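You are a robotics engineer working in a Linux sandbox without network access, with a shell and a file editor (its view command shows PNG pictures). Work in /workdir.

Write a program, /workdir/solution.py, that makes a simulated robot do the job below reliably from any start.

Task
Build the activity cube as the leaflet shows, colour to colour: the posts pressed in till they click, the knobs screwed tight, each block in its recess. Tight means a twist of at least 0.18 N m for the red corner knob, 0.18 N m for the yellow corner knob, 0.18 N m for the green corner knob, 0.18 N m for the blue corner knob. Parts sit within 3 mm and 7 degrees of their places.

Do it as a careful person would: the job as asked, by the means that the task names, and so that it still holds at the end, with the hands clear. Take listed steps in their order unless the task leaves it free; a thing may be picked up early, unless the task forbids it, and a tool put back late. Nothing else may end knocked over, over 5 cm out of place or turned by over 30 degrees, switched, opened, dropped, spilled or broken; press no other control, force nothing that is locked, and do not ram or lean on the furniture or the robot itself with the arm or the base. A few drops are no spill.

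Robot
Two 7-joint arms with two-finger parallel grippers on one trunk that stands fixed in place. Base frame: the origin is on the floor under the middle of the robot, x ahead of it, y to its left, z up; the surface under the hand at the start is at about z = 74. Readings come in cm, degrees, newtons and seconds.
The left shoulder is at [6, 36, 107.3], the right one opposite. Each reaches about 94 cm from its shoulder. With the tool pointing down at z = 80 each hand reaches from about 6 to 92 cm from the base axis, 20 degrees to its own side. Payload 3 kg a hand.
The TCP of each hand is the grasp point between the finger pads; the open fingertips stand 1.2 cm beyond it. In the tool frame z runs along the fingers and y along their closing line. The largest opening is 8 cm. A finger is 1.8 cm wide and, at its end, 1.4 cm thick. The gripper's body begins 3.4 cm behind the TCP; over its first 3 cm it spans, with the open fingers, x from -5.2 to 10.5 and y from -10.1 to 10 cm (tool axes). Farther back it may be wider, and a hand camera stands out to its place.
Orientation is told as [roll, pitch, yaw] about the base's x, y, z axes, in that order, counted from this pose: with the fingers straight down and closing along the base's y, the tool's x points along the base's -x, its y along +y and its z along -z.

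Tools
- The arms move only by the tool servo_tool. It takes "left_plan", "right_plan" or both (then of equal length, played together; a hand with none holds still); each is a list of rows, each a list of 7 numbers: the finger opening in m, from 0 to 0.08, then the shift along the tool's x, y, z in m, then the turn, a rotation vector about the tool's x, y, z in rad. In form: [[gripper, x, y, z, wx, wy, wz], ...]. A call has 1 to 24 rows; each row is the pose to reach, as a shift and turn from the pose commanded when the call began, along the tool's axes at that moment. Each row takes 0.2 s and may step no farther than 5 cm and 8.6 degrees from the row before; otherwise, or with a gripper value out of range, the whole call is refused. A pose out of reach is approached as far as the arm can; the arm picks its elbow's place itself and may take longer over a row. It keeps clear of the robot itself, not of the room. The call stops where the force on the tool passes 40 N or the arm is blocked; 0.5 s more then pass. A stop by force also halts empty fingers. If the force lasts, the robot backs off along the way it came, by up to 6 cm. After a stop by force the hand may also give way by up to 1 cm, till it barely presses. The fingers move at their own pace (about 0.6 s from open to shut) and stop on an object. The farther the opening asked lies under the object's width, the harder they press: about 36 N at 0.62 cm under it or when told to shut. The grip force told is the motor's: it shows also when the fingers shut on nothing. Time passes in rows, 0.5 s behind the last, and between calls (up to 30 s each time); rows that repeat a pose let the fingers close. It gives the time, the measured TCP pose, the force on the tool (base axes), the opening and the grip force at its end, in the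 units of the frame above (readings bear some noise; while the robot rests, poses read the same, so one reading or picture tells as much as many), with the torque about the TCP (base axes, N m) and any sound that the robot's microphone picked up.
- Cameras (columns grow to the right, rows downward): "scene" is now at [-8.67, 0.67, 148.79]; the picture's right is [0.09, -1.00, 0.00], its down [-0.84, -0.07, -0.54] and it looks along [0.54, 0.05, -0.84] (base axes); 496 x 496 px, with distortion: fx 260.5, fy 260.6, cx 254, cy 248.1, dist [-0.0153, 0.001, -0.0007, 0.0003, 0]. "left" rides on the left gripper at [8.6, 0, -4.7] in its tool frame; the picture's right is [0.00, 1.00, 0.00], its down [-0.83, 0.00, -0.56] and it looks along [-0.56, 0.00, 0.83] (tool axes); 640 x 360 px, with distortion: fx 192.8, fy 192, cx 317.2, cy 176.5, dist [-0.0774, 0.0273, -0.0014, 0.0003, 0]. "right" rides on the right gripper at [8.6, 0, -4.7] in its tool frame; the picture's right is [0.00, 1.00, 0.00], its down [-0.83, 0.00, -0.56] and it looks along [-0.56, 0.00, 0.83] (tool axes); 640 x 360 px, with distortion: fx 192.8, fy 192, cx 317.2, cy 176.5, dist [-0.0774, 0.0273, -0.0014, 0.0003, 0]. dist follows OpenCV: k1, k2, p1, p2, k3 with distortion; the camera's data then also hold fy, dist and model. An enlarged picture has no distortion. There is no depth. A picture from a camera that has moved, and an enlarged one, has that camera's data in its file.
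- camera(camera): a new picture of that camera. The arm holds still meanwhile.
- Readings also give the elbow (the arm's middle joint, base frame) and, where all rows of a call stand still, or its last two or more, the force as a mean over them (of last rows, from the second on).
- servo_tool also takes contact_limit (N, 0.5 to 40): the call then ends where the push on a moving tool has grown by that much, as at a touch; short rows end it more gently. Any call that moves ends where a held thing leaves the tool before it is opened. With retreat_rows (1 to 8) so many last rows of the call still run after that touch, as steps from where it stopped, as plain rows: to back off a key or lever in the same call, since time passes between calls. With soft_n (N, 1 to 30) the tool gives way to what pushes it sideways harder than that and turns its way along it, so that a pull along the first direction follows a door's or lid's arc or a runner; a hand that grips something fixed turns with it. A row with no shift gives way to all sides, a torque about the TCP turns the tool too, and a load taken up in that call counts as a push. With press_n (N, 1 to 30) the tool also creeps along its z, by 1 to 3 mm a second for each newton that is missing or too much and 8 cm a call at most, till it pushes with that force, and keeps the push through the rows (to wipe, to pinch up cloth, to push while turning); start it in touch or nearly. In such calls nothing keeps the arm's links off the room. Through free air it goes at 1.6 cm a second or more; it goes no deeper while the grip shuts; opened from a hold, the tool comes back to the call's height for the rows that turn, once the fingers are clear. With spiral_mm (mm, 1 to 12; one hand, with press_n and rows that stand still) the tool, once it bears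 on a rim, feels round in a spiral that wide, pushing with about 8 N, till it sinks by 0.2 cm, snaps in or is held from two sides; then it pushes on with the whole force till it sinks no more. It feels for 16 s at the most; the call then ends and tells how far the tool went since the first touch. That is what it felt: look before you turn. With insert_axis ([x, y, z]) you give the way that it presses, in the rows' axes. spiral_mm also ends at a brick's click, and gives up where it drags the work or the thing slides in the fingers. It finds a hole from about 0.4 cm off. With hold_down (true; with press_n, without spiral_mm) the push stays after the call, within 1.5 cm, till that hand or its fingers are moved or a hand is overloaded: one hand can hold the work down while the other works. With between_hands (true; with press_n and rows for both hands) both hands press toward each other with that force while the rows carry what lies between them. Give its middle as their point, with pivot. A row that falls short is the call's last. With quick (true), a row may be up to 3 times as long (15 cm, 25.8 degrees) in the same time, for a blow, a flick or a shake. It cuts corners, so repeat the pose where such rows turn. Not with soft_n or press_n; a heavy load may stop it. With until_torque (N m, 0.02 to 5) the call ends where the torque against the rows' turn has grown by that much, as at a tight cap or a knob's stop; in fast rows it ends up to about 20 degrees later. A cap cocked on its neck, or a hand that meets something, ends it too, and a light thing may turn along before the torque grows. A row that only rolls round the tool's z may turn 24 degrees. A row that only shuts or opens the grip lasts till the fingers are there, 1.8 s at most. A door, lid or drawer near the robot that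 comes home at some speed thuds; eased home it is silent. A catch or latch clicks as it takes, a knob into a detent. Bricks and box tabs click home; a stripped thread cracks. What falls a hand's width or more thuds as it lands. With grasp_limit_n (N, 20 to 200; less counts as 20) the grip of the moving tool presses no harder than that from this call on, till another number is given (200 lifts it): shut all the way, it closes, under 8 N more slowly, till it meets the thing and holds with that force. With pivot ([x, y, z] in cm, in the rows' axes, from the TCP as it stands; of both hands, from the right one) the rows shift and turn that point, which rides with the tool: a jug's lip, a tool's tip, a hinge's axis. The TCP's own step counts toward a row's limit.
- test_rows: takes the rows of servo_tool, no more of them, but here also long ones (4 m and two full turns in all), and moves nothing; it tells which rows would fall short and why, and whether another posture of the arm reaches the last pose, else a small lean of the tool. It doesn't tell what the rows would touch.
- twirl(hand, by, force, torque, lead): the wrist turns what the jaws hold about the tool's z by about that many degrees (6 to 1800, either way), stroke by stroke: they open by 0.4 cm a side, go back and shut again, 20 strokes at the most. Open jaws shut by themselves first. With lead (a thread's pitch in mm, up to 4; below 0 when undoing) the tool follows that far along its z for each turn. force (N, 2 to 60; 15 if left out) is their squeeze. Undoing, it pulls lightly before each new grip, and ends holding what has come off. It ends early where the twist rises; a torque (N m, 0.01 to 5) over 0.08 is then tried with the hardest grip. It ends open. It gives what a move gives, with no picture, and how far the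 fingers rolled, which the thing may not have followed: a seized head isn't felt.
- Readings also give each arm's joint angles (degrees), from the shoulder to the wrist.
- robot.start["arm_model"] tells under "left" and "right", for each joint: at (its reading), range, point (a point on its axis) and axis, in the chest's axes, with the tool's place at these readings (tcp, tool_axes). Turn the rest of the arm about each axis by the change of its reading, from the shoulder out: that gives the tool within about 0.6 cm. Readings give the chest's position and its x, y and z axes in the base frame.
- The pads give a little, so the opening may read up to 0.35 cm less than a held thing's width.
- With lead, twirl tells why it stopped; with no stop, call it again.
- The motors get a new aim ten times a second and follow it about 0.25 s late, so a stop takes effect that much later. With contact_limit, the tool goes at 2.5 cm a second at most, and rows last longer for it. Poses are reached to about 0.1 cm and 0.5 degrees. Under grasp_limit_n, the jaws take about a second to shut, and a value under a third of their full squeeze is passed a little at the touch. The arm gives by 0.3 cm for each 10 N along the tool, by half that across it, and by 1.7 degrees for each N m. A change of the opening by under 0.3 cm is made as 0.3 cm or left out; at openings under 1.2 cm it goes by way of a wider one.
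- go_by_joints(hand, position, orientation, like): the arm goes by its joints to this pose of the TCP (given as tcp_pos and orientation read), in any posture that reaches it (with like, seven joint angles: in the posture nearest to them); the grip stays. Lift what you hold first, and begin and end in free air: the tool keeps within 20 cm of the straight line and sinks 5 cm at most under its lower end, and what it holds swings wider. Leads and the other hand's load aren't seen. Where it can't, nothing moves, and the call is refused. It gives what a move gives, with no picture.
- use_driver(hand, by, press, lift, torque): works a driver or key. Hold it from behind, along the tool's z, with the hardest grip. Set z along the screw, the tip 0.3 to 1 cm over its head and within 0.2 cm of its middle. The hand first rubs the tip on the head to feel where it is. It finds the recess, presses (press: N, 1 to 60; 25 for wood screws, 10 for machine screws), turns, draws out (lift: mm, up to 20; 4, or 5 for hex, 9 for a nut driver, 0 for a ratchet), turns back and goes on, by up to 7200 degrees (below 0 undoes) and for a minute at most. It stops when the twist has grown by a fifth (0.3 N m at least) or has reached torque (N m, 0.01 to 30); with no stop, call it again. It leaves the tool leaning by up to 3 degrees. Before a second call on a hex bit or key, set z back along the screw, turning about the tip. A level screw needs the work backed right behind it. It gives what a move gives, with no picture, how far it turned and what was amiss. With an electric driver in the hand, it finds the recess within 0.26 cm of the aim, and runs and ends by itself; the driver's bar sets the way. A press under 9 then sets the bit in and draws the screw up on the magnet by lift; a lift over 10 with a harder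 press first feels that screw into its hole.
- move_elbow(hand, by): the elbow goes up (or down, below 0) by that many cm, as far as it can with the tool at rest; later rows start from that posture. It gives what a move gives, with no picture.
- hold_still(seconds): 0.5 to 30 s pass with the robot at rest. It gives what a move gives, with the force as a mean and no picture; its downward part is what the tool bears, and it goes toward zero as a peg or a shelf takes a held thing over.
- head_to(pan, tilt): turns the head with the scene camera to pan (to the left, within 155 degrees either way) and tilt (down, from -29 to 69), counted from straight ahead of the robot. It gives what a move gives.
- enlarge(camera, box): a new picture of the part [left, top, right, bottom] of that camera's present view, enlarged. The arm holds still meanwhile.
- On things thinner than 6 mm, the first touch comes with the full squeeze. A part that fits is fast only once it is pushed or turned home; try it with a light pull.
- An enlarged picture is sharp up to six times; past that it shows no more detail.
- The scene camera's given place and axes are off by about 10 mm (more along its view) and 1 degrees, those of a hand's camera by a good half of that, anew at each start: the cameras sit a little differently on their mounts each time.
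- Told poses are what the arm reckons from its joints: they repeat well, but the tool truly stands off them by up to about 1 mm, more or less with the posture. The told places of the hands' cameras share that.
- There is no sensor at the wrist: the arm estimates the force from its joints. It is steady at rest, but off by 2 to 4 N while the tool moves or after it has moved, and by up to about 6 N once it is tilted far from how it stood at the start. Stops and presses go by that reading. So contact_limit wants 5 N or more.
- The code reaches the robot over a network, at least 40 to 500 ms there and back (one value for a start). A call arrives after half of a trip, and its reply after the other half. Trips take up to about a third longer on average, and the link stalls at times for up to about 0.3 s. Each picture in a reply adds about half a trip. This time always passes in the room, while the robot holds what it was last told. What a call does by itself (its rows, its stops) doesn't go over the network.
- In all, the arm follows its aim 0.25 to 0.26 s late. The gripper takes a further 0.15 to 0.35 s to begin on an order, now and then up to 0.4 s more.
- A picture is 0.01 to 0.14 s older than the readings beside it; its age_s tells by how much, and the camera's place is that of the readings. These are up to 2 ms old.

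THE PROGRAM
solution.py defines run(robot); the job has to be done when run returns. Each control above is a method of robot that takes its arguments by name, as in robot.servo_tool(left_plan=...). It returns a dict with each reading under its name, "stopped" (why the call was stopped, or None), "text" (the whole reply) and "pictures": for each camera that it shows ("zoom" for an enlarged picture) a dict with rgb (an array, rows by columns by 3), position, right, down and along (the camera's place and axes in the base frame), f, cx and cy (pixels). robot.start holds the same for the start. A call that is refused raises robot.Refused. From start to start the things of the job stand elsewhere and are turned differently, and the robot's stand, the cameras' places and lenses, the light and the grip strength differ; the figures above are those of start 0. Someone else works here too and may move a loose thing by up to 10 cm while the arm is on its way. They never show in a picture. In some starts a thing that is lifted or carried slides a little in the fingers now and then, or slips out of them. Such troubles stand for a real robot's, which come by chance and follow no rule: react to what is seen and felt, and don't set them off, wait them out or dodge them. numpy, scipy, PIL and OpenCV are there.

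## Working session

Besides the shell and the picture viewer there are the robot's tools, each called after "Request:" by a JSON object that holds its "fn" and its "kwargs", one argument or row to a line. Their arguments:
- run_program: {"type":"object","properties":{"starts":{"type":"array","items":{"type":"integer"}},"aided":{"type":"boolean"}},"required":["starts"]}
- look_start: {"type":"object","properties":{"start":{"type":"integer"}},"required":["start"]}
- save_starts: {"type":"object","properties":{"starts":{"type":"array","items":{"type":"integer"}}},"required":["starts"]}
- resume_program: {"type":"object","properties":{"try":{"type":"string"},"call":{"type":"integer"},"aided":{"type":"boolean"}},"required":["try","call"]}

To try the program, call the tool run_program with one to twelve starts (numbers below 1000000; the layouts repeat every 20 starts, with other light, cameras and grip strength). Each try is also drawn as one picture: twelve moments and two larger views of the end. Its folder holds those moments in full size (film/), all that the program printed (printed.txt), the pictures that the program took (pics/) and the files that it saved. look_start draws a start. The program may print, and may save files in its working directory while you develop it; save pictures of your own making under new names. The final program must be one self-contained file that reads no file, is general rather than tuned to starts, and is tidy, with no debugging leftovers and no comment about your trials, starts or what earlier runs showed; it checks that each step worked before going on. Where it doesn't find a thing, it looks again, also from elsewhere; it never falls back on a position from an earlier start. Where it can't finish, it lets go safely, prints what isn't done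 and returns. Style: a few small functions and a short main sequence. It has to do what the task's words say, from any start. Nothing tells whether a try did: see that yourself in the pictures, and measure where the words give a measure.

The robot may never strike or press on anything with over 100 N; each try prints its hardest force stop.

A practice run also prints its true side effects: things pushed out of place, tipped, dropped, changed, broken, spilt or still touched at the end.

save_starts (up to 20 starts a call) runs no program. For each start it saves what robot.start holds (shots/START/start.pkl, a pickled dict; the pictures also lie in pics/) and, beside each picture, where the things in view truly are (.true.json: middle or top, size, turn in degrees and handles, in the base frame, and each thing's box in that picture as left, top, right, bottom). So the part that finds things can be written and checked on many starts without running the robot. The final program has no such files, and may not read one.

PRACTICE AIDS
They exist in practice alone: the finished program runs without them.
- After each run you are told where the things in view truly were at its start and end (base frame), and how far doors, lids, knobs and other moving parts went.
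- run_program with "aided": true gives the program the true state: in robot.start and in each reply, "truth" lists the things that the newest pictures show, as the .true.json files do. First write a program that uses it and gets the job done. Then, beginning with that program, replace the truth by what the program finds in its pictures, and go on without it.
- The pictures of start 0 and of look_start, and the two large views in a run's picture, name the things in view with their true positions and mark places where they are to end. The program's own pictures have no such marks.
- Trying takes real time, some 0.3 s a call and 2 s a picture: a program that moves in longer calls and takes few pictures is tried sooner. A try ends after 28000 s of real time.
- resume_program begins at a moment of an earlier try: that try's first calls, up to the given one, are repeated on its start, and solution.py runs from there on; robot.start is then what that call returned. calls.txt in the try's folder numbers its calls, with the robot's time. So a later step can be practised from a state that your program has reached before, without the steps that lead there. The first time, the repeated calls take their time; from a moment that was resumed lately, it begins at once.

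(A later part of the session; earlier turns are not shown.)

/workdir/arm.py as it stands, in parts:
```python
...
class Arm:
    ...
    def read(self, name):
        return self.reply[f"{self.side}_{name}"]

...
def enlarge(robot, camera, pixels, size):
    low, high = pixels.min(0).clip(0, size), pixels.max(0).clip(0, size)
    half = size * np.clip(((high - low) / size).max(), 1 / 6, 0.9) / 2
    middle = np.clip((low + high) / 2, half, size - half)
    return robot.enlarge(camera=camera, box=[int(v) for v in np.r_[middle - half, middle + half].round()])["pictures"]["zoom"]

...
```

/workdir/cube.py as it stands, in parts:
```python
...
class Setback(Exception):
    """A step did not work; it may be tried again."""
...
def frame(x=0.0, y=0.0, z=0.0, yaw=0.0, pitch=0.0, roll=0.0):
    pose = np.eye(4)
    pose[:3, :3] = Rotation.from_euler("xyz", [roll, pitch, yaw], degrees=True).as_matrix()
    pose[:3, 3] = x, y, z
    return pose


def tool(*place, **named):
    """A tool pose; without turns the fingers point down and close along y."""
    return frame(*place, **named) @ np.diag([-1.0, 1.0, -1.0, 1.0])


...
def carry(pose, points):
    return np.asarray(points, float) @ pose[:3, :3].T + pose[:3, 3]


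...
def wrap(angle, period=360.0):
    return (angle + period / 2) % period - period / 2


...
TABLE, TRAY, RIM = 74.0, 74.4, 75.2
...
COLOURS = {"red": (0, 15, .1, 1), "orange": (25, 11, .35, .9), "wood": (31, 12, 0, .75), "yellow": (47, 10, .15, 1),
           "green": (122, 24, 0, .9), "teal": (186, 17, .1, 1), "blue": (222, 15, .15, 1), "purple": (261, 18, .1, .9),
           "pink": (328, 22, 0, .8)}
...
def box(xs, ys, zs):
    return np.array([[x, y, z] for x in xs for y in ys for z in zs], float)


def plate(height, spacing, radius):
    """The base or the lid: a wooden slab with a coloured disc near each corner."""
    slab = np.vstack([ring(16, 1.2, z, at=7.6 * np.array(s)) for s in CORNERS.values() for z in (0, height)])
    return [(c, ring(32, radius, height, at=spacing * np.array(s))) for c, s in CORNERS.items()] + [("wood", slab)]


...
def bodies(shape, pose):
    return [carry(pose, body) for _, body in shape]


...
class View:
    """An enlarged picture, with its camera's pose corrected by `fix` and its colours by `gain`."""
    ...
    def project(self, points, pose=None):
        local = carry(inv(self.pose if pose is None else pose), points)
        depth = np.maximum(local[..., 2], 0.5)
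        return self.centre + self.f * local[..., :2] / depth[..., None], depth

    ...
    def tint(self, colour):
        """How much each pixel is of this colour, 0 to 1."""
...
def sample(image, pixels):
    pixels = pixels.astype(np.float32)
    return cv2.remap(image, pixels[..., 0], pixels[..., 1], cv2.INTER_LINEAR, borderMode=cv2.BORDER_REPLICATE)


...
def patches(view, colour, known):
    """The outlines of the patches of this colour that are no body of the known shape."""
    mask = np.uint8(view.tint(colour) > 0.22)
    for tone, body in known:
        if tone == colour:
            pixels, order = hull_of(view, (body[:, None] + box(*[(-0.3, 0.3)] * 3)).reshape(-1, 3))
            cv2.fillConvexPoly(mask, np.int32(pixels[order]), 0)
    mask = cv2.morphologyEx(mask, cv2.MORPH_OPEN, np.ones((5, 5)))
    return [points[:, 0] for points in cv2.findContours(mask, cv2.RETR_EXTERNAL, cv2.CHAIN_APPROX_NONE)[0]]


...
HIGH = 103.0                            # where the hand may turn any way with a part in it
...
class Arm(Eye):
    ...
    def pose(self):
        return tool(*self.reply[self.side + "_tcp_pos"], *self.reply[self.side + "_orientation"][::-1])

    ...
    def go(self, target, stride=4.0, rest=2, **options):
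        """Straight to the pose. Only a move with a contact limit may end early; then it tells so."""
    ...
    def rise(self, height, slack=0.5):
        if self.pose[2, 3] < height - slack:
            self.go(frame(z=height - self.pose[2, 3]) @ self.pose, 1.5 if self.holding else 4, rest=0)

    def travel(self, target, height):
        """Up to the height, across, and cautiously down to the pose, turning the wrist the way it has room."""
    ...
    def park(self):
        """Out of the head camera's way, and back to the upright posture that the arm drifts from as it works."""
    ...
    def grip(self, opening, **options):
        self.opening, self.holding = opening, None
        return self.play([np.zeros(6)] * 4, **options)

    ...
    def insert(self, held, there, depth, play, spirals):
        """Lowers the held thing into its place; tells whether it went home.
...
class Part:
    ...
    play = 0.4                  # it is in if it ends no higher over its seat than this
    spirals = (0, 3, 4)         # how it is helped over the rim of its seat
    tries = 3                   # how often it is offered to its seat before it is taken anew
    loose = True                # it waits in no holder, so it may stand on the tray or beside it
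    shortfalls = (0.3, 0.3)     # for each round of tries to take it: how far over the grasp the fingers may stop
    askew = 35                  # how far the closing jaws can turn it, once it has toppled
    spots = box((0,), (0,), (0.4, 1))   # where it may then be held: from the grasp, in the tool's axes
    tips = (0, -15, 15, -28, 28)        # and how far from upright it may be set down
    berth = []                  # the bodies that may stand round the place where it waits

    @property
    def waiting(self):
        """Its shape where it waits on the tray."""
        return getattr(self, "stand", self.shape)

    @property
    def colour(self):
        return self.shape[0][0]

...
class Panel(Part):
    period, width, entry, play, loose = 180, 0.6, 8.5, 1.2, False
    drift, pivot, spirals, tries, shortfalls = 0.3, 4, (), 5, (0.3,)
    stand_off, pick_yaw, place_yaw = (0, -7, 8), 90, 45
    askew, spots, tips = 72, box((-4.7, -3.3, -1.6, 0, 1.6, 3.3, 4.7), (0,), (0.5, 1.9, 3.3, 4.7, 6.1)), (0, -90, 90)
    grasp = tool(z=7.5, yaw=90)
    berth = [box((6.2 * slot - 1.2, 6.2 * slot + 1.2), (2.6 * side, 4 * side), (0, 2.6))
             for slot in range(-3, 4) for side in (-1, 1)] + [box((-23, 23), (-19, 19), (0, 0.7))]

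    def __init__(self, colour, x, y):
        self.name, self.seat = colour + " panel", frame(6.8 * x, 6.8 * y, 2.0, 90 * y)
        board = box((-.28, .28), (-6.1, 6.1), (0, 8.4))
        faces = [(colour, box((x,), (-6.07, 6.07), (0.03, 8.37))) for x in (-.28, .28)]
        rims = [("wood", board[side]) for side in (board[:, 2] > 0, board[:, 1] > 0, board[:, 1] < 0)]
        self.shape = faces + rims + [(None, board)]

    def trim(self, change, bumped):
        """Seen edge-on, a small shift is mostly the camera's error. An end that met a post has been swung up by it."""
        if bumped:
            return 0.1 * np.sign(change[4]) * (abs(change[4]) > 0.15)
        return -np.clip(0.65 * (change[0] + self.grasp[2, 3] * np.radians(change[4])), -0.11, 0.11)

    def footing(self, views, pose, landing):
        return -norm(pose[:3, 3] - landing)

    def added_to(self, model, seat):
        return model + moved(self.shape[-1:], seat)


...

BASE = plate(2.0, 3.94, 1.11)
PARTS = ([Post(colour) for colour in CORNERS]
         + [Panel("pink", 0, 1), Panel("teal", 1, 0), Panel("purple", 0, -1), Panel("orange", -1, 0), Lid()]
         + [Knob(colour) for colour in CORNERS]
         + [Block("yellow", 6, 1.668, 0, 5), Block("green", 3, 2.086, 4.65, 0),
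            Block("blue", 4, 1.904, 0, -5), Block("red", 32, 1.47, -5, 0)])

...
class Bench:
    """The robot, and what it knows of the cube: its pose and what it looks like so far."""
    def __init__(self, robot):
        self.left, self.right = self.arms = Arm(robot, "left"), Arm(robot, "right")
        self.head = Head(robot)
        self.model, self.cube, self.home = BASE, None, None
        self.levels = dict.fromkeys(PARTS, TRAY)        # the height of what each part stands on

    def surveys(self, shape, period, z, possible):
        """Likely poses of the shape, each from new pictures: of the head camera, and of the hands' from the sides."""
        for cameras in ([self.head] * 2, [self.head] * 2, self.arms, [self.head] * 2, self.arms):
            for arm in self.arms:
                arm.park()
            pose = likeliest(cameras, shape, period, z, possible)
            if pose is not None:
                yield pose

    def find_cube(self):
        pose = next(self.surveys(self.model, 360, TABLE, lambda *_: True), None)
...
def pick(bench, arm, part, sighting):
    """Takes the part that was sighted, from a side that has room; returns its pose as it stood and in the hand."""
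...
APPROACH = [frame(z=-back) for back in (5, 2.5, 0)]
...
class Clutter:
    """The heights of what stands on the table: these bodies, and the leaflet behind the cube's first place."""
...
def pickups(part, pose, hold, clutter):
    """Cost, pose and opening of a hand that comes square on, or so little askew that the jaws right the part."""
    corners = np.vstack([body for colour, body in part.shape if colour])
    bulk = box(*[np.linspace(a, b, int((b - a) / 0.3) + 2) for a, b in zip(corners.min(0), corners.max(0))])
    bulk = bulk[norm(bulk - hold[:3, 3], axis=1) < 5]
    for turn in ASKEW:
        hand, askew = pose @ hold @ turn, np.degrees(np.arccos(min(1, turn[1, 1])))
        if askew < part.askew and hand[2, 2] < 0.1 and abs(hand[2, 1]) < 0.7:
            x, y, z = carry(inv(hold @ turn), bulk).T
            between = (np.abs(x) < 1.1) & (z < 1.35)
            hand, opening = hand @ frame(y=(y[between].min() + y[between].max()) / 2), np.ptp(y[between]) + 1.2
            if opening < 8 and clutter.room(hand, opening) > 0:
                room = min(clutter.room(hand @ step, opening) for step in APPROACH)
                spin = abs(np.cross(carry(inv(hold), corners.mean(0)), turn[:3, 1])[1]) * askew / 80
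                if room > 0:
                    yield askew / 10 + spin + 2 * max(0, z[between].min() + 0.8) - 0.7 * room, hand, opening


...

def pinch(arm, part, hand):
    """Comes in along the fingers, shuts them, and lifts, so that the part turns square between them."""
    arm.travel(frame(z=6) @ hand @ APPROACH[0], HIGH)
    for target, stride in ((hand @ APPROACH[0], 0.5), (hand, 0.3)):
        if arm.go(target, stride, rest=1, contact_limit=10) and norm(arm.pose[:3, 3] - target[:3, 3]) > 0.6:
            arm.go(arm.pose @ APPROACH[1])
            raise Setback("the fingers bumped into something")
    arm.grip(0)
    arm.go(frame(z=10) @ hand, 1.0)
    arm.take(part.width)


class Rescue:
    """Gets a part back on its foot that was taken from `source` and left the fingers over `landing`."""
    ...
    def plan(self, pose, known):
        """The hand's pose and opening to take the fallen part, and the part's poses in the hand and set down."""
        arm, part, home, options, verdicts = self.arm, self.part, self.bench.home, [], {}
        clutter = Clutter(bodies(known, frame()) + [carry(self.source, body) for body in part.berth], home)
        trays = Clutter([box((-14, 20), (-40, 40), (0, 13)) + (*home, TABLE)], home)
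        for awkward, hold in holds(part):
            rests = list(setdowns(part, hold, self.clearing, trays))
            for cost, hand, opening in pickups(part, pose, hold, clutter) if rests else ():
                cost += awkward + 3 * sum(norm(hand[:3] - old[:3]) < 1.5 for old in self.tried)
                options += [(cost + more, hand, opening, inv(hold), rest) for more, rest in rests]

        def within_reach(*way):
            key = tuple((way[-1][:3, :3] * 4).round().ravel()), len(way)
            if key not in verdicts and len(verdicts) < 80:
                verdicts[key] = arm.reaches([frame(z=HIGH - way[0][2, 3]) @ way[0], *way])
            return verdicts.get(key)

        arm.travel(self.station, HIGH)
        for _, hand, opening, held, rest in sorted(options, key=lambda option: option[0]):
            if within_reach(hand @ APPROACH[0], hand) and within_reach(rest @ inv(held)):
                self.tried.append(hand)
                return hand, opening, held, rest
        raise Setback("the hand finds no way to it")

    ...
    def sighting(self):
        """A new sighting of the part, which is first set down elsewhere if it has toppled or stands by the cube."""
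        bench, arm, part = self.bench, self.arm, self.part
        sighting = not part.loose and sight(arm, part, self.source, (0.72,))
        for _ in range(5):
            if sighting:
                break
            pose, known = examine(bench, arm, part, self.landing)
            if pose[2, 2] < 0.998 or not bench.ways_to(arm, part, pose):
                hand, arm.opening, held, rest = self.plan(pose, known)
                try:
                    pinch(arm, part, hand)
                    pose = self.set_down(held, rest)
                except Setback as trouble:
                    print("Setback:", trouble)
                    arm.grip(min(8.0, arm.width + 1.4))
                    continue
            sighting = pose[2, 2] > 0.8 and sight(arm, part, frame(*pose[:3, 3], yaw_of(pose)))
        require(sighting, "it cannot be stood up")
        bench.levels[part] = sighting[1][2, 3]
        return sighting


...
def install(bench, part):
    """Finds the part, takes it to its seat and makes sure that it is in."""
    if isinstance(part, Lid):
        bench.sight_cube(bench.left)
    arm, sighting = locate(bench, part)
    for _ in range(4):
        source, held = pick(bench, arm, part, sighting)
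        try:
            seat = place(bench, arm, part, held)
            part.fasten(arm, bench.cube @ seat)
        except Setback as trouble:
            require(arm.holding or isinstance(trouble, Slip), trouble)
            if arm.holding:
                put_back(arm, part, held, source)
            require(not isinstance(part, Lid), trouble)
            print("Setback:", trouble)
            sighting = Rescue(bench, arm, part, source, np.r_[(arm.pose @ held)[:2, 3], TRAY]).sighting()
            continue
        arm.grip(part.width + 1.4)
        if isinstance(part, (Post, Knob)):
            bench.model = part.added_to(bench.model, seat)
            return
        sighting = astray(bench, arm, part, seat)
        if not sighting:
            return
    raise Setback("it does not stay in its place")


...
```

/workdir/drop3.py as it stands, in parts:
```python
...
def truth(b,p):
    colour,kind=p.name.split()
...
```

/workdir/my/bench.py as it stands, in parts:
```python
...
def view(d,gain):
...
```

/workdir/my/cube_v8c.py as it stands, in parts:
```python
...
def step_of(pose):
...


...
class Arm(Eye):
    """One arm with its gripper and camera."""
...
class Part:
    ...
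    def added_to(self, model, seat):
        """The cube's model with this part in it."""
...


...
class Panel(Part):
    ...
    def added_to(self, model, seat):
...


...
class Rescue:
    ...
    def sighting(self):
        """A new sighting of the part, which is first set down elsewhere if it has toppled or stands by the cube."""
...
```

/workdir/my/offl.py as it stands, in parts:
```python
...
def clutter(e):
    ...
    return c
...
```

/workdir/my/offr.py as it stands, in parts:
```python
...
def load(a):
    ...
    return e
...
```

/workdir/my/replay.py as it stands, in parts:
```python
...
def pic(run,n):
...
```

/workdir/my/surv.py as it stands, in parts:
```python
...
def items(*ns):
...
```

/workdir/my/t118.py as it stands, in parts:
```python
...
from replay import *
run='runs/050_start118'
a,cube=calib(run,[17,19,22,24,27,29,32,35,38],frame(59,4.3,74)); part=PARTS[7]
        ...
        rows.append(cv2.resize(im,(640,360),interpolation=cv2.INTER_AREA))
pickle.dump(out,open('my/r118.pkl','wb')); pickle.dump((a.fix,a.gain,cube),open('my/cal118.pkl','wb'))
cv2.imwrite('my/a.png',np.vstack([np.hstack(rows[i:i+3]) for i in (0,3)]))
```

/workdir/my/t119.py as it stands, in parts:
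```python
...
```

View /workdir/my/a.png

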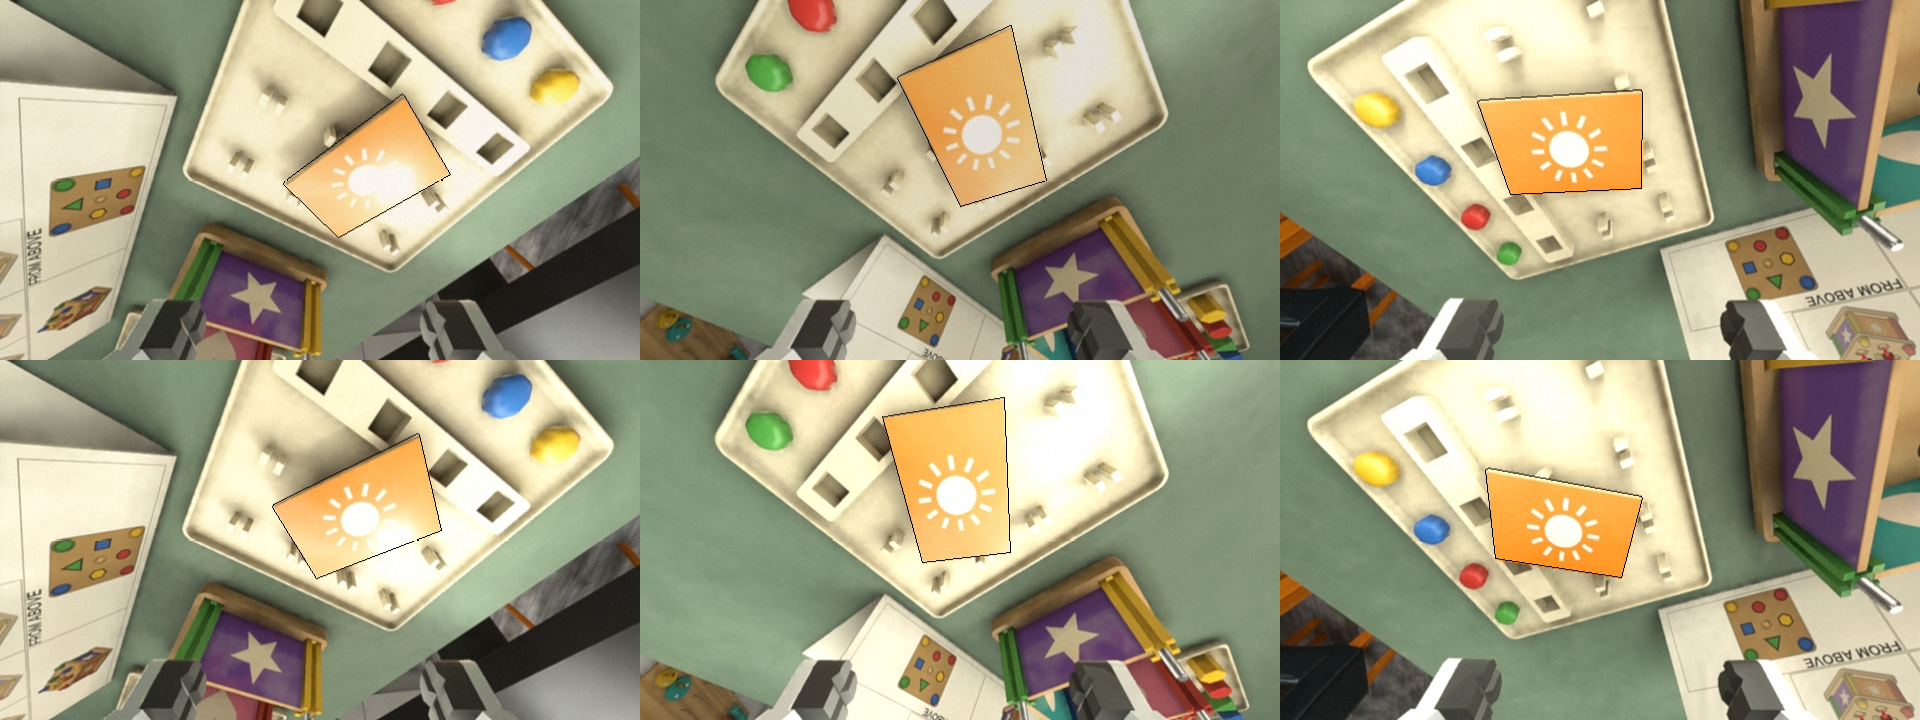

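```bash
cd /workdir && cat > my/top118.py <<'E'
import sys,pickle,cv2,numpy as np
sys.path.insert(0,'/workdir'); sys.path.insert(0,'/workdir/my')
from cube import *
from replay import *
fix,gain,cube=pickle.load(open('my/cal118.pkl','rb')); ims=[]
for n,z in ((364,75.4),(362,76.0),(389,77.0)):
    v=View(pic('runs/050_start118',n),fix,gain)
    xs=np.arange(40,76,1/18); ys=np.arange(-40,-6,1/18)
    g=np.stack([*np.meshgrid(xs,ys),np.full((len(ys),len(xs)),z)],-1)
    im=np.ascontiguousarray(np.uint8(sample(v.rgb,v.project(g)[0]).clip(0,255)*.85)[:,:,::-1])
    for x in range(40,76,2): cv2.line(im,((x-40)*18,0),((x-40)*18,999),(90,90,90),1); cv2.putText(im,str(x),((x-40)*18,12),0,.35,(0,0,255))
    for y in range(-40,-6,2): cv2.line(im,(0,(y+40)*18),(999,(y+40)*18),(90,90,90),1); cv2.putText(im,str(y),(0,(y+40)*18),0,.35,(0,0,255))
    ims.append(im)
cv2.imwrite('my/a.png',np.hstack(ims))
E
python my/top118.py; awk '$1>=285 && $1<=335' runs/050_start118/calls.txt | tr '\n' ';'
```

```text
285 573.5 s servo_tool;286 574.0 s enlarge;287 575.1 s enlarge;288 577.2 s servo_tool;289 577.6 s test_rows;290 581.9 s servo_tool;291 583.5 s go_by_joints;292 584.0 s enlarge;293 584.8 s enlarge;294 585.7 s enlarge;295 589.6 s servo_tool;296 591.8 s servo_tool;297 592.3 s enlarge;298 594.1 s servo_tool;299 597.5 s servo_tool;300 598.0 s enlarge;301 599.8 s servo_tool;302 601.4 s servo_tool;303 603.0 s servo_tool;304 604.6 s servo_tool;305 607.2 s servo_tool;306 609.4 s servo_tool;307 611.9 s servo_tool;308 613.2 s servo_tool;309 615.5 s servo_tool;310 616.0 s enlarge;311 618.6 s servo_tool;312 622.6 s servo_tool;313 623.1 s enlarge;314 626.5 s servo_tool;315 627.0 s enlarge;316 630.5 s servo_tool;317 631.0 s enlarge;318 634.6 s servo_tool;319 635.1 s enlarge;320 638.6 s servo_tool;321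 639.0 s enlarge;322 660.3 s servo_tool;323 665.4 s servo_tool;324 665.9 s test_rows;325 666.4 s test_rows;326 672.1 s servo_tool;327 679.2 s servo_tool;328 683.0 s servo_tool;329 687.6 s servo_tool;330 690.2 s servo_tool;331 693.5 s servo_tool;332 695.3 s servo_tool;333 697.5 s servo_tool;334 699.4 s servo_tool;335 704.8 s servo_tool;
```

View /workdir/my/a.png

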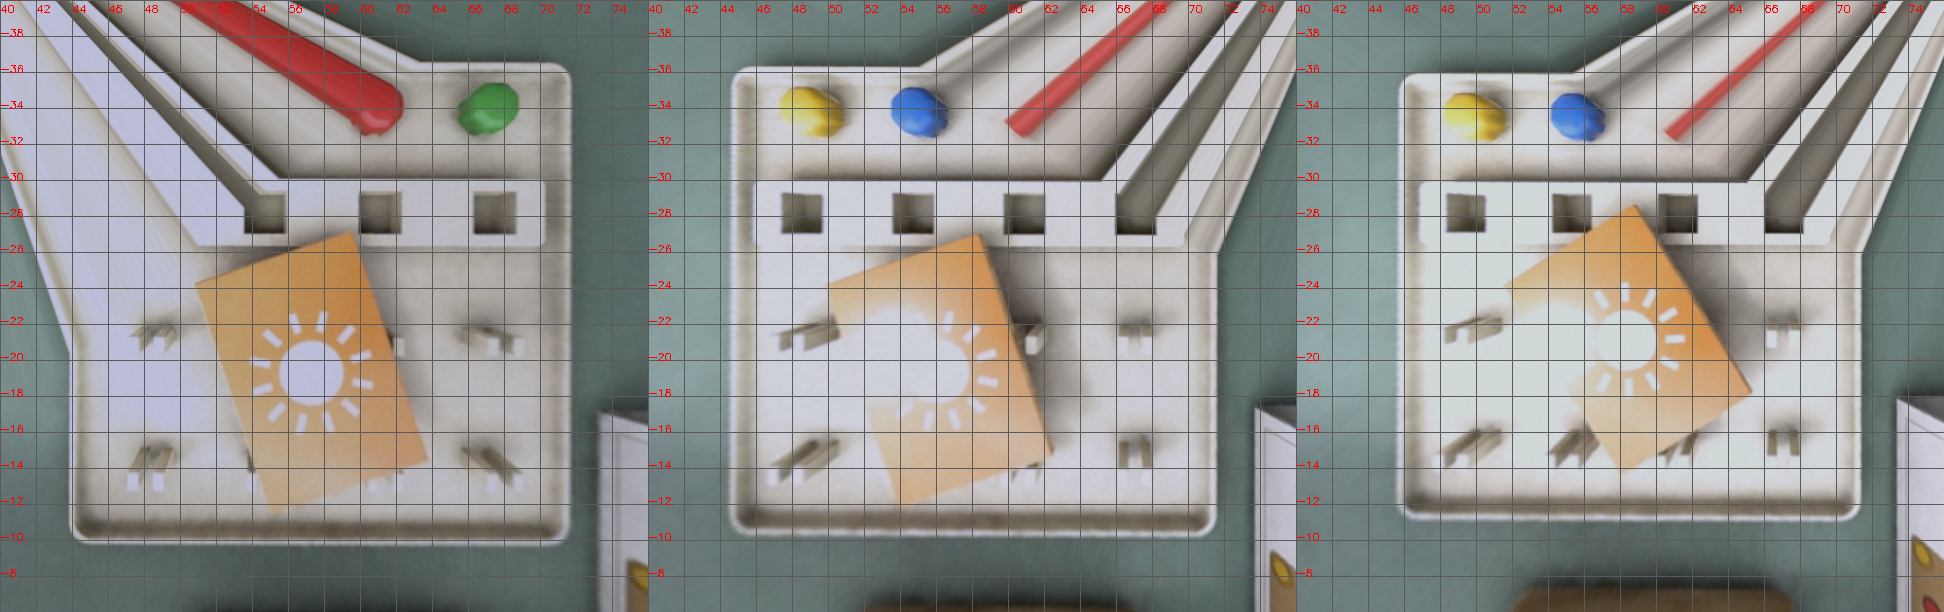

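```bash
cd /workdir && python - <<'E'
s=open('cube.py').read()
def rep(a,b,n=1):
    global s
    assert s.count(a)==n,(a,s.count(a)); s=s.replace(a,b)
# similar colours are masked too
rep('''    """The outlines of the patches of this colour that are no body of the known shape."""
    mask = np.uint8(view.tint(colour) > 0.22)
    for tone, body in known:
        if tone == colour:
''','''    """The outlines of the patches of this colour that are no known body of a like colour."""
    mask = np.uint8(view.tint(colour) > 0.22)
    for tone, body in known:
        if tone not in (None, "wood") and abs(wrap(COLOURS[tone][0] - COLOURS[colour][0])) < 35:
''')
rep('''    berth = []                  # the bodies that may stand round the place where it waits
''','')
rep('''    berth = [box((6.2 * slot - 1.2, 6.2 * slot + 1.2), (2.6 * side, 4 * side), (0, 2.6))
             for slot in range(-3, 4) for side in (-1, 1)] + [box((-23, 23), (-19, 19), (0, 0.7))]
''','')
rep("askew, spots, tips = 72, box((-4.7","askew, spots, tips = 50, box((-4.7")
rep('''BASE = plate(2.0, 3.94, 1.11)
''','''BASE = plate(2.0, 3.94, 1.11)
# The tray of the panels, from the middle of the posts' holder: its floor, its rim, that holder, the panels' pegs.
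RACK = ([box((-13.9, 13.9), ys, (0, z)) for ys, z in (((-8.2, 18.5), 0), ((-8.2, -7.8), 1), ((18.1, 18.5), 1))]
        + [box((13.5 * s, 13.9 * s), (-8.2, 18.5), (0, 1)) for s in (-1, 1)] + [box((-12.2, 12.2), (-2, 2), (0, 1.6))]
        + [box((x - .9, x + .9), (y - .5, y + .5), (0, 2.6)) for x in (-9.3, -3.1, 3.1, 9.3) for y in (7.1, 13.9)])
''')
rep('''        self.levels = dict.fromkeys(PARTS, TRAY)        # the height of what each part stands on
''','''        self.levels = dict.fromkeys(PARTS, TRAY)        # the height of what each part stands on
        self.sources = {}                               # where each part stood when it was first taken

    def rack(self):
        """The bodies of the panels' tray, placed by where the posts stood in it; none till all were taken."""
        posts = np.array([pose[:2, 3] for part, pose in self.sources.items() if isinstance(part, Post)])
        if len(posts) < 4:
            return []
        along = posts[posts[:, 0].argmax()] - posts[posts[:, 0].argmin()]
        yaw = np.degrees(np.arctan2(along[1], along[0])) + 180 * (posts[0, 1] > self.home[1])
        return [carry(frame(*posts.mean(0), TRAY, yaw), body) for body in RACK]
''')
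rep('''        source, held = pick(bench, arm, part, sighting)
''','''        source, held = pick(bench, arm, part, sighting)
        bench.sources.setdefault(part, source)
''')
rep('''    """Cost, pose and opening of a hand that comes square on, or so little askew that the jaws right the part."""
''','''    """Cost, way and opening of a hand that comes square on, or so little askew that the jaws right the part."""
''')
rep('''                    yield askew / 10 + spin + 2 * max(0, z[between].min() + 0.8) - 0.7 * room, hand, opening
''','''                    yield askew / 10 + spin + 2 * max(0, z[between].min() + 0.8) - 0.7 * room, [hand], opening


def scoops(part, pose, hold, clutter):
    """Cost, way and opening of a hand that puts one finger under the edge of a lying panel and raises it."""
    hand, board = pose @ hold, carry(inv(hold), part.shape[-1][1])
    if not isinstance(part, Panel) or abs(hand[2, 1]) < 0.6:
        return
    below = -np.sign(hand[2, 1])
    edge, slant = max((-d / z, abs(x)) for x, z, d in ConvexHull(board[:, ::2]).equations if z < -0.01)
    lip = hand @ frame(y=below * part.width / 2, z=edge - 0.9 * slant)
    for tilt, overlap in product(range(70, 20, -5), (0.9, 1.3, 1.7)) if slant < 0.6 else ():
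        back = frame(y=-3.7 * below, z=overlap - 1.2)
        first = lip @ frame(roll=-below * tilt) @ back
        if clutter.room(first, 8) > 0:
            way = [first, frame(z=2.5) @ lip @ frame(z=0.8, roll=-below * (tilt - 20)) @ back]
            room = min(clutter.room(step, 8) for step in way + [first @ step for step in APPROACH])
            if room > 0:
                yield tilt / 15 + abs(board[:, 0].mean()) / 4 + 3 * slant + 2 * (1.7 - overlap) - 0.7 * room, way, 8.0
''')
rep('''def pinch(arm, part, hand):
    """Comes in along the fingers, shuts them, and lifts, so that the part turns square between them."""
    arm.travel(frame(z=6) @ hand @ APPROACH[0], HIGH)
    for target, stride in ((hand @ APPROACH[0], 0.5), (hand, 0.3)):
        if arm.go(target, stride, rest=1, contact_limit=10) and norm(arm.pose[:3, 3] - target[:3, 3]) > 0.6:
            arm.go(arm.pose @ APPROACH[1])
            raise Setback("the fingers bumped into something")
    arm.grip(0)
    arm.go(frame(z=10) @ hand, 1.0)
''','''def pinch(arm, part, way):
    """Comes in along the fingers, follows the way, shuts them, and lifts, so that the part turns square in them."""
    arm.travel(frame(z=6) @ way[0] @ APPROACH[0], HIGH)
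    for target in [way[0] @ APPROACH[0], *way]:
        if arm.go(target, 0.3, rest=1, contact_limit=10) and norm(arm.pose[:3, 3] - target[:3, 3]) > 0.6:
            arm.go(arm.pose @ APPROACH[1])
            raise Setback("the fingers bumped into something")
    arm.grip(0)
    arm.go(frame(z=10) @ way[-1], 1.0)
''')
rep('''        """The hand's pose and opening to take the fallen part, and the part's poses in the hand and set down."""''',
'''        """The hand's way and opening to take the fallen part, and the part's poses in the hand and set down."""''')
rep('''        clutter = Clutter(bodies(known, frame()) + [carry(self.source, body) for body in part.berth], home)
''','''        clutter = Clutter(bodies(known, frame()) + self.bench.rack(), home)
''')
rep('''            for cost, hand, opening in pickups(part, pose, hold, clutter) if rests else ():
                cost += awkward + 3 * sum(norm(hand[:3] - old[:3]) < 1.5 for old in self.tried)
                options += [(cost + more, hand, opening, inv(hold), rest) for more, rest in rests]
''','''            for kind in (pickups, scoops) if rests else ():
                for cost, way, opening in kind(part, pose, hold, clutter):
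                    cost += awkward + 3 * sum(norm(way[0][:3] - old[:3]) < 1.5 for old in self.tried)
                    options += [(cost + more, way, opening, inv(hold), rest) for more, rest in rests]
''')
rep('''        for _, hand, opening, held, rest in sorted(options, key=lambda option: option[0]):
            if within_reach(hand @ APPROACH[0], hand) and within_reach(rest @ inv(held)):
                self.tried.append(hand)
                return hand, opening, held, rest
''','''        for _, way, opening, held, rest in sorted(options, key=lambda option: option[0]):
            if within_reach(way[0] @ APPROACH[0], *way) and within_reach(rest @ inv(held)):
                self.tried.append(way[0])
                return way, opening, held, rest
''')
rep('''                hand, arm.opening, held, rest = self.plan(pose, known)
                try:
                    pinch(arm, part, hand)
''','''                way, arm.opening, held, rest = self.plan(pose, known)
                try:
                    pinch(arm, part, way)
''')
open('cube.py','w').write(s)
E
cat > my/plans.py <<'E'
import sys,pickle,glob,time,numpy as np
sys.path.insert(0,'/workdir')
import cube as C
from cube import *
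np.set_printoptions(suppress=True,precision=1,linewidth=220)
SLOT={'purple':-9.3,'pink':-3.1,'orange':3.1,'teal':9.3}
def plan(e):
    p=[q for q in PARTS if q.name==e['part']][0]; b=Bench.__new__(Bench); b.home=e['home']; src=e['source']
    b.sources={q:frame(src[0,3]-SLOT[p.colour]+x,src[1,3]-10.5) for q,x in zip(PARTS,SLOT.values())}
    class A: sign=-1; easy_yaw=50; reaches=staticmethod(lambda w:True); travel=staticmethod(lambda *a:None)
    t=time.process_time(); c=np.vstack(bodies(p.shape[-1:],e['pose']))
    head=f"{e['part'][:6]} mid {c.mean(0)-src[:3,3]*(1,1,0)} z {c[:,2].min():.1f} {c[:,2].max():.1f} slope {np.degrees(np.arccos(abs(e['pose'][2,0]))):.0f}"
    try:
        way,op,held,rest=Rescue(b,A,p,src,None).plan(e['pose'],e['known']); h=way[0]
        ask=np.degrees(np.arccos(min(1,abs((e['pose']@inv(held))[:3,1]@h[:3,1]))))
        print(head,'|','SCOOP' if len(way)>1 else 'pinch',f'askew {ask:.0f} at',h[:3,3]-c.mean(0),'z',h[:3,2],'y',h[:3,1],'hold',inv(held)[:3,3],inv(held)[:3,2],'tip',rest[2,2].round(1),round(time.process_time()-t))
    except Setback as x: print(head,'| NO WAY',round(time.process_time()-t))
if __name__=='__main__':
    for e in pickle.load(open('my/r118.pkl','rb')): plan(e)
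    for f in sorted(glob.glob('runs/037*/fallen.pkl')):
        for e in pickle.load(open(f,'rb')):
            if 'known' in e and 'panel' in e['part'] and e['share']>.4 and e['pose'][2,2]<.99: plan(e)
E
python my/plans.py; python my/t119.py | cut -c1-100
```

```text
orange mid [-4.1 -2.2 77.2] z 76.9 77.6 slope 1 | SCOOP askew 70 at [-0.   1.7  0.5] z [ 0.3 -0.1 -0.9] y [-0.9  0.3 -0.3] hold [0.  1.6 7. ] [-0. -0. -1.] tip 1.0 4
orange mid [-2.4 -3.5 77.3] z 76.9 77.7 slope 1 | SCOOP askew 65 at [0.3 1.7 0.8] z [ 0.4 -0.2 -0.9] y [-0.8  0.5 -0.4] hold [0.  1.6 7. ] [-0. -0. -1.] tip 1.0 4
purple mid [-7.7  1.9 75.2] z 74.0 76.3 slope 10 | NO WAY 4
teal p mid [-2.9  0.5 79.7] z 76.7 82.7 slope 42 | SCOOP askew 40 at [ 1.8 -3.8  1.7] z [-0.3  0.8 -0.6] y [0.6 0.6 0.5] hold [-0.  -4.7  4.2] [ 0.   1.  -0.2] tip 0.0 5
purple mid [-5.2  2.5 75.4] z 74.0 76.8 slope 15 | SCOOP askew 65 at [-0.1 -1.7  1.7] z [-0.2  0.1 -1. ] y [-0.9  0.3  0.2] hold [-0.  -1.6  2.8] [-0. -0.  1.] tip 0.0 4
purple mid [-0.2 -3.  79.8] z 74.3 85.3 slope 89 | pinch askew 0 at [-0.4  3.9  3.8] z [-0.   0.2 -1. ] y [-1.  -0.1 -0. ] hold [0.  4.7 7. ] [-0. -0. -1.] tip 1.0 7
orange mid [10.   0.4 76.2] z 74.0 78.4 slope 22 | pinch askew 40 at [-2.8  1.   1.3] z [ 0.5  0.  -0.9] y [0.9 0.  0.5] hold [-0.  -1.6  1.4] [0.  0.2 1. ] tip 0.0 4
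purple mid [ 6.9 -0.3 77.3] z 77.0 77.6 slope 0 | SCOOP askew 70 at [-3.2 -2.6  0.5] z [-0.   0.3 -0.9] y [-0.1  0.9  0.3] hold [0.  4.7 1.4] [-0.  -1.  -0.2] tip 0.0 4
purple mid [ 7.3  2.3 77.3] z 77.0 77.6 slope 0 | SCOOP askew 70 at [-3.2 -2.   0.5] z [ 0.1  0.3 -0.9] y [0.1 0.9 0.3] hold [-0.  -4.7  1.4] [ 0.  1. -0.] tip 0.0 4
purple mid [ 8.   6.9 76.4] z 74.0 78.7 slope 19 | SCOOP askew 45 at [-1.8 -2.3  3.2] z [ 0.1  0.4 -0.9] y [0.1 0.9 0.4] hold [0.  4.7 2.8] [-0. -1. -0.] tip 0.0 4
purple mid [ 7.6  8.5 76. ] z 73.9 78.1 slope 17 | SCOOP askew 45 at [-2.4 -3.3  3.6] z [ 0.2  0.4 -0.9] y [0.2 0.9 0.5] hold [0.  4.7 1.4] [-0.  -0.9  0.3] tip 0.0 4
orange mid [-4.1 -1.4 77.2] z 76.9 77.5 slope 0 | SCOOP askew 70 at [-0.5  0.1  0.5] z [ 0.3 -0.  -0.9] y [-0.9  0.1 -0.3] hold [-0. -0.  7.] [-0. -0. -1.] tip 1.0 4
[('pink', array([ 54.6, -17.9,  78.6])), ('pink', array([ 55.1, -17.9,  78.6])), ('teal', array([ 66
[ 53.76 -28.42  77.01 -68.29  69.28 -68.89] [ 60.23 -28.42  77.07] 0.9751791922696768
[('pink', array([ 54.6, -17.9,  78.6])), ('pink', array([ 55.1, -17.9,  78.6])), ('teal', array([ 67
[ 53.77 -28.44  77.08 -68.85  69.68 -68.78] [ 60.23 -28.44  77.07] 0.8393113342898133Traceback (most recent call last):
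  File "/workdir/my/plans.py", line 22, in <module>
    if 'known' in e and 'panel' in e['part'] and e['share']>.4 and e['pose'][2,2]<.99: plan(e)
                                                 ~^^^^^^^^^
KeyError: 'share'
```

```bash
cd /workdir && cat > sc118.py <<'E'
import sys,pickle,traceback; sys.path.insert(0,'/workdir')
import numpy as np, cube as C, dev, drop3, cv2
from cube import *
class Proxy:
    def __init__(s,r):
        s._r=r; s.start=dict(r.hold_still(seconds=.5)); s.start['pictures']={k:r.camera(camera=k)['pictures'][k] for k in('left','right')}
    def __getattr__(s,n): return getattr(s._r,n)
def watch(b,p):
    pl,call=Rescue.plan,C.pinch
    def plan(self,pose,known):
        r=way,op,held,rest=pl(self,pose,known); h=way[0]; ask=np.degrees(np.arccos(min(1,abs((pose@inv(held))[:3,1]@h[:3,1])))).round()
        print('plan',len(way),'askew',ask,'at',h[:3,3],'z',h[:3,2],'y',h[:3,1],'hold',inv(held)[:3,3],'tip',rest[2,2].round(2),'call',dev.N[0]); return r
    Rescue.plan=plan
    go,grip=Arm.go,Arm.grip
    def note(a,what):
        if sys._getframe(2).f_code.co_name=='pinch':
            a.robot.enlarge(camera='right',box=[120,100,520,360]); print('   ',what,a.pose[:3,3],'w',a.width,drop3.truth(b,p))
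    def g(s,*a,**k): r=go(s,*a,**k); note(s,'go'); return r
    def h(s,*a,**k): r=grip(s,*a,**k); note(s,'grip'); return r
    Arm.go,Arm.grip=g,h
def main(robot):
    b=Bench(Proxy(robot)); a=b.right; p=PARTS[7]
    a.fix,a.gain,b.cube=pickle.load(open('/workdir/my/cal118.pkl','rb')); b.home=b.cube[:2,3]
    b.sources={q:frame(x,-28.3,TRAY) for q,x in zip(PARTS,(61,48.6,67.2,54.8))}
    for q in PARTS[:7]: b.model=q.added_to(b.model,q.seat)
    watch(b,p); print(drop3.truth(b,p))
    try:
        s=Rescue(b,a,p,frame(61,-17.8,TRAY),np.array([61,-17.8,TRAY])).sighting(); print('stands',step_of(s[1]),drop3.truth(b,p))
    except Setback as x: print('END',x)
def run(robot): dev.run(robot,main)
E
printf "import sys; sys.path.insert(0,'/workdir')\nfrom sc118 import run\n" > solution.py
```

```text
(no output)
```

Request:
{"fn": "resume_program", "kwargs": {
  "try": "050_start118",
  "call": 309,
  "aided": true
}}

```text
start 118: the program ran to its end; ended at 1157 s after 197 calls; force stops 0; side effects: none; picture: runs/051_start118/film.png
truly, at the start (base frame, cm): cube base middle [59.0, 4.3, 75.0], turned -90.0 degrees; orange sun panel middle [61.0, -17.8, 78.6], turned -90.0 degrees; purple star panel middle [48.6, -17.8, 78.6], turned -90.0 degrees; teal raindrop panel middle [67.2, -17.8, 78.6], turned -90.0 degrees; pink heart panel middle [54.8, -17.8, 78.6], turned -90.0 degrees; cube lid middle [61.5, 30.8, 76.4], turned -90.0 degrees; red round block middle [47.6, 27.9, 75.9], turned -90.0 degrees; blue square block middle [47.6, 39.5, 75.9], turned -90.0 degrees; green triangle block middle [47.3, 34.1, 75.9], turned -60.0 degrees; yellow hexagon block middle [47.6, 22.1, 75.9], turned -90.0 degrees; red corner post middle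 [54.8, -28.3, 80.4], turned -90.0 degrees; red corner knob middle [61.0, -34.1, 75.4], turned -135.0 degrees; yellow corner post middle [67.2, -28.3, 80.4], turned -90.0 degrees; yellow corner knob middle [48.6, -34.1, 75.4], turned -135.0 degrees; green corner post middle [48.6, -28.3, 80.4], turned -90.0 degrees; green corner knob middle [67.2, -34.1, 75.4], turned -135.0 degrees
truly, at the end (base frame, cm): cube base middle [59.0, 4.3, 75.0], turned -89.0 degrees; orange sun panel middle [58.0, -25.1, 76.9], turned -104.0 degrees; purple star panel middle [59.0, -2.5, 80.2], turned -179.0 degrees; teal raindrop panel middle [65.8, 4.4, 80.2], turned -89.0 degrees; pink heart panel middle [58.8, 11.1, 80.2], turned -179.0 degrees; cube lid middle [61.5, 30.8, 76.4], turned -90.0 degrees; red round block middle [47.6, 27.9, 75.9], turned -90.0 degrees; blue square block middle [47.6, 39.5, 75.9], turned -90.0 degrees; green triangle block middle [47.3, 34.1, 75.9], turned -60.0 degrees; yellow hexagon block middle [47.6, 22.1, 75.9], turned -90.0 degrees; red corner post middle [52.1, 11.0, 80.9], turned -89.0 degrees; red corner knob middle [61.0, -34.1, 75.4], turned -135.0 degrees; yellow corner post middle [52.2, -2.6, 80.9], turned -90.0 degrees; yellow corner knob middle [48.6, -34.1, 75.4], turned -135.0 degrees; green corner post middle [65.8, -2.4, 80.9], turned -89.0 degrees; green corner knob middle [67.2, -34.0, 75.4], turned -135.0 degrees
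9 ([56.9, -20.1, 77.3], -109.0, 90)
    go [ 56.89 -18.31  77.72] w 7.99 ([56.9, -20.1, 77.3], -109.0, 90)
    go [ 57.26 -18.47  81.46] w 7.99 ([58.3, -20.6, 77.3], -113.0, 90)
    grip [ 57.26 -18.47  81.46] w 0.0 ([58.3, -20.6, 77.3], -113.0, 90)
    go [ 57.19 -18.4   91.47] w 0.0 ([58.3, -20.6, 77.3], -113.0, 90)
720  Setback: the fingers did not close on it
plan 2 askew 70.0 at [ 58.37 -18.85  77.77] z [ 0.31 -0.12 -0.94] y [-0.87  0.36 -0.34] hold [0.  1.6 7. ] tip 1.0 call 59
    go [ 56.78 -18.26  82.46] w 7.99 ([58.3, -20.6, 77.3], -113.0, 90)
    go [ 58.34 -18.82  77.75] w 7.99 ([58.3, -20.6, 77.3], -113.0, 90)
    go [ 58.69 -18.98  81.49] w 7.99 ([59.4, -21.9, 77.3], -119.0, 86)
    grip [ 58.69 -18.98  81.49] w 0.0 ([59.4, -21.9, 77.3], -120.0, 86)
    go [ 58.62 -19.05  91.5 ] w 0.0 ([59.4, -21.9, 77.3], -120.0, 86)
812  Setback: the fingers did not close on it
plan 2 askew 65.0 at [ 60.31 -22.88  78.63] z [-0.4   0.27 -0.87] y [ 0.85 -0.24 -0.47] hold [-0. -0.  7.] tip 1.0 call 93
    go [ 62.37 -24.19  83.05] w 7.99 ([59.4, -21.9, 77.3], -120.0, 86)
    go [ 60.32 -22.88  78.6 ] w 7.99 ([59.4, -21.9, 77.3], -120.0, 86)
    go [ 60.3  -23.04  82.11] w 7.99 ([58.6, -21.5, 77.3], -116.0, 90)
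    grip [ 60.31 -23.04  82.12] w 0.0 ([58.6, -21.5, 77.3], -116.0, 90)
    go [ 60.31 -23.02  92.1 ] w 0.0 ([58.6, -21.5, 77.3], -116.0, 90)
909  Setback: the fingers did not close on it
plan 2 askew 70.0 at [ 57.96 -17.86  77.76] z [-0.04 -0.34 -0.94] y [ 0.1   0.94 -0.34] hold [0.  4.7 7. ] tip 1.0 call 130
    go [ 58.18 -16.13  82.5 ] w 7.99 ([58.6, -21.5, 77.3], -116.0, 90)
    go [ 57.99 -17.86  77.8 ] w 7.99 ([58.6, -21.5, 77.3], -116.0, 90)
    go [ 57.87 -18.15  81.45] w 7.99 ([58.2, -22.4, 77.4], -110.0, 89)
    grip [ 57.96 -18.19  81.46] w 0.0 ([58.1, -23.8, 77.1], -108.0, 88)
    go [ 57.85 -18.14  91.44] w 0.0 ([58.1, -23.8, 77.1], -108.0, 88)
1010  Setback: the fingers did not close on it
plan 2 askew 55.0 at [ 56.82 -20.12  78.84] z [ 0.02 -0.47 -0.88] y [-0.03  0.88 -0.47] hold [0.  4.7 7. ] tip 1.0 call 178
    go [ 56.69 -17.79  83.24] w 7.99 ([58.1, -23.8, 77.1], -108.0, 88)
    go [ 56.78 -20.13  78.86] w 7.99 ([58.1, -23.8, 77.1], -108.0, 88)
    go [ 56.87 -20.22  82.32] w 7.99 ([58.0, -25.1, 76.9], -104.0, 88)
    grip [ 56.87 -20.22  82.32] w 0.0 ([58.0, -25.1, 76.9], -104.0, 88)
    go [ 56.81 -20.25  92.38] w 0.0 ([58.0, -25.1, 76.9], -104.0, 88)
1154  Setback: the fingers did not close on it
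END it cannot be stood up
cpu 138
```

```bash
cd /workdir && cat > sc118b.py <<'E'
import sys,pickle,traceback; sys.path.insert(0,'/workdir')
import numpy as np, cube as C, dev, drop3, cv2
from cube import *
from sc118 import Proxy
def main(robot):
    b=Bench(Proxy(robot)); a=b.right; p=PARTS[7]
    a.fix,a.gain,b.cube=pickle.load(open('/workdir/my/cal118.pkl','rb')); b.home=b.cube[:2,3]
    def T(): return drop3.truth(b,p)
    for gamma,ov in ((30,1.3),(35,1.3),(40,1.0),(45,0.7)):
        c,yaw,tilt=T(); print('gamma',gamma,c,yaw,tilt)
        if tilt<88: break
        lip=frame(*c[:2],77.0,yaw+90)@frame(-4.2,1.5)          # x into the panel
        def hand(g,fw,up): return lip@frame(fw,0,up)@frame(pitch=-g)@tool(yaw=90)@frame(y=3.8*S,z=ov-1.2)
        S=1 if (frame(pitch=-gamma)@tool(yaw=90))[0,1]>0 else -1
        a.opening=8; h=hand(gamma,0,0); a.travel(frame(z=6)@h@APPROACH[0],HIGH); a.go(h@APPROACH[0],.5)
        print('  bump',a.go(h,.3,contact_limit=10),a.pose[:3,3]-h[:3,3],T())
        for k in (1,2):
            a.go(hand(gamma,.5*k,.6*k),.3,contact_limit=10); print('  ',k,T())
            a.robot.enlarge(camera='right',box=[120,100,520,360])
        if T()[2]<87:
            for k in (3,4):
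                a.go(hand(gamma+8*(k-2),.5*k,.6*2+1.2*(k-2)),.3,contact_limit=10); print('  ',k,T())
            a.grip(0); print('  shut',a.width,T()); a.go(frame(z=10)@a.pose,1); print('  up',a.width,T()); break
        a.go(a.pose@APPROACH[0],1); a.rise(95); a.park()
def run(robot): dev.run(robot,main)
E
printf "import sys; sys.path.insert(0,'/workdir')\nfrom sc118b import run\n" > solution.py
```

```text
(no output)
```

Request:
{"fn": "resume_program", "kwargs": {
  "try": "050_start118",
  "call": 309,
  "aided": true
}}

```text
start 118: the program ran to its end; ended at 775 s after 82 calls; force stops 0; side effects: none; picture: runs/052_start118/film.png
truly, at the start (base frame, cm): cube base middle [59.0, 4.3, 75.0], turned -90.0 degrees; orange sun panel middle [61.0, -17.8, 78.6], turned -90.0 degrees; purple star panel middle [48.6, -17.8, 78.6], turned -90.0 degrees; teal raindrop panel middle [67.2, -17.8, 78.6], turned -90.0 degrees; pink heart panel middle [54.8, -17.8, 78.6], turned -90.0 degrees; cube lid middle [61.5, 30.8, 76.4], turned -90.0 degrees; red round block middle [47.6, 27.9, 75.9], turned -90.0 degrees; blue square block middle [47.6, 39.5, 75.9], turned -90.0 degrees; green triangle block middle [47.3, 34.1, 75.9], turned -60.0 degrees; yellow hexagon block middle [47.6, 22.1, 75.9], turned -90.0 degrees; red corner post middle [54.8, -28.3, 80.4], turned -90.0 degrees; red corner knob middle [61.0, -34.1, 75.4], turned -135.0 degrees; yellow corner post middle [67.2, -28.3, 80.4], turned -90.0 degrees; yellow corner knob middle [48.6, -34.1, 75.4], turned -135.0 degrees; green corner post middle [48.6, -28.3, 80.4], turned -90.0 degrees; green corner knob middle [67.2, -34.1, 75.4], turned -135.0 degrees
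truly, at the end (base frame, cm): cube base middle [59.0, 4.3, 75.0], turned -89.0 degrees; orange sun panel middle [62.4, -20.6, 77.2], turned -90.0 degrees; purple star panel middle [59.0, -2.5, 80.2], turned -179.0 degrees; teal raindrop panel middle [65.8, 4.4, 80.2], turned -89.0 degrees; pink heart panel middle [58.8, 11.1, 80.2], turned -179.0 degrees; cube lid middle [61.5, 30.8, 76.4], turned -90.0 degrees; red round block middle [47.6, 27.9, 75.9], turned -90.0 degrees; blue square block middle [47.6, 39.5, 75.9], turned -90.0 degrees; green triangle block middle [47.3, 34.1, 75.9], turned -60.0 degrees; yellow hexagon block middle [47.6, 22.1, 75.9], turned -90.0 degrees; red corner post middle [52.1, 11.0, 80.9], turned -89.0 degrees; red corner knob middle [61.2, -34.2, 75.4], turned -135.0 degrees; yellow corner post middle [52.2, -2.6, 80.9], turned -90.0 degrees; yellow corner knob middle [48.8, -34.1, 75.4], turned -135.0 degrees; green corner post middle [65.8, -2.4, 80.9], turned -89.0 degrees; green corner knob middle [67.4, -34.2, 75.4], turned -135.0 degrees
gamma 30 [56.9, -20.1, 77.3] -109.0 90
  bump False [-0.02  0.01 -0.03] ([56.9, -20.1, 77.3], -109.0, 90)
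   1 ([57.5, -20.4, 77.3], -110.0, 90)
   2 ([58.2, -20.7, 77.3], -111.0, 90)
gamma 35 [58.2, -20.3, 77.2] -112.0 97
  bump False [-0.1   0.17  0.19] ([58.5, -20.5, 77.2], -113.0, 97)
   1 ([59.3, -20.8, 77.3], -114.0, 98)
   2 ([59.7, -20.9, 77.3], -112.0, 98)
gamma 40 [59.7, -20.9, 77.3] -112.0 98
  bump True [-0.44  0.2   0.7 ] ([59.8, -20.9, 77.3], -112.0, 97)
   1 ([61.0, -20.9, 77.3], -102.0, 94)
   2 ([61.2, -20.8, 77.3], -99.0, 93)
gamma 45 [61.2, -20.8, 77.3] -99.0 93
  bump False [ 0.02 -0.06  0.02] ([61.8, -20.7, 77.2], -95.0, 92)
   1 ([62.4, -20.6, 77.2], -90.0, 90)
   2 ([62.4, -20.6, 77.2], -90.0, 90)
cpu 1
```

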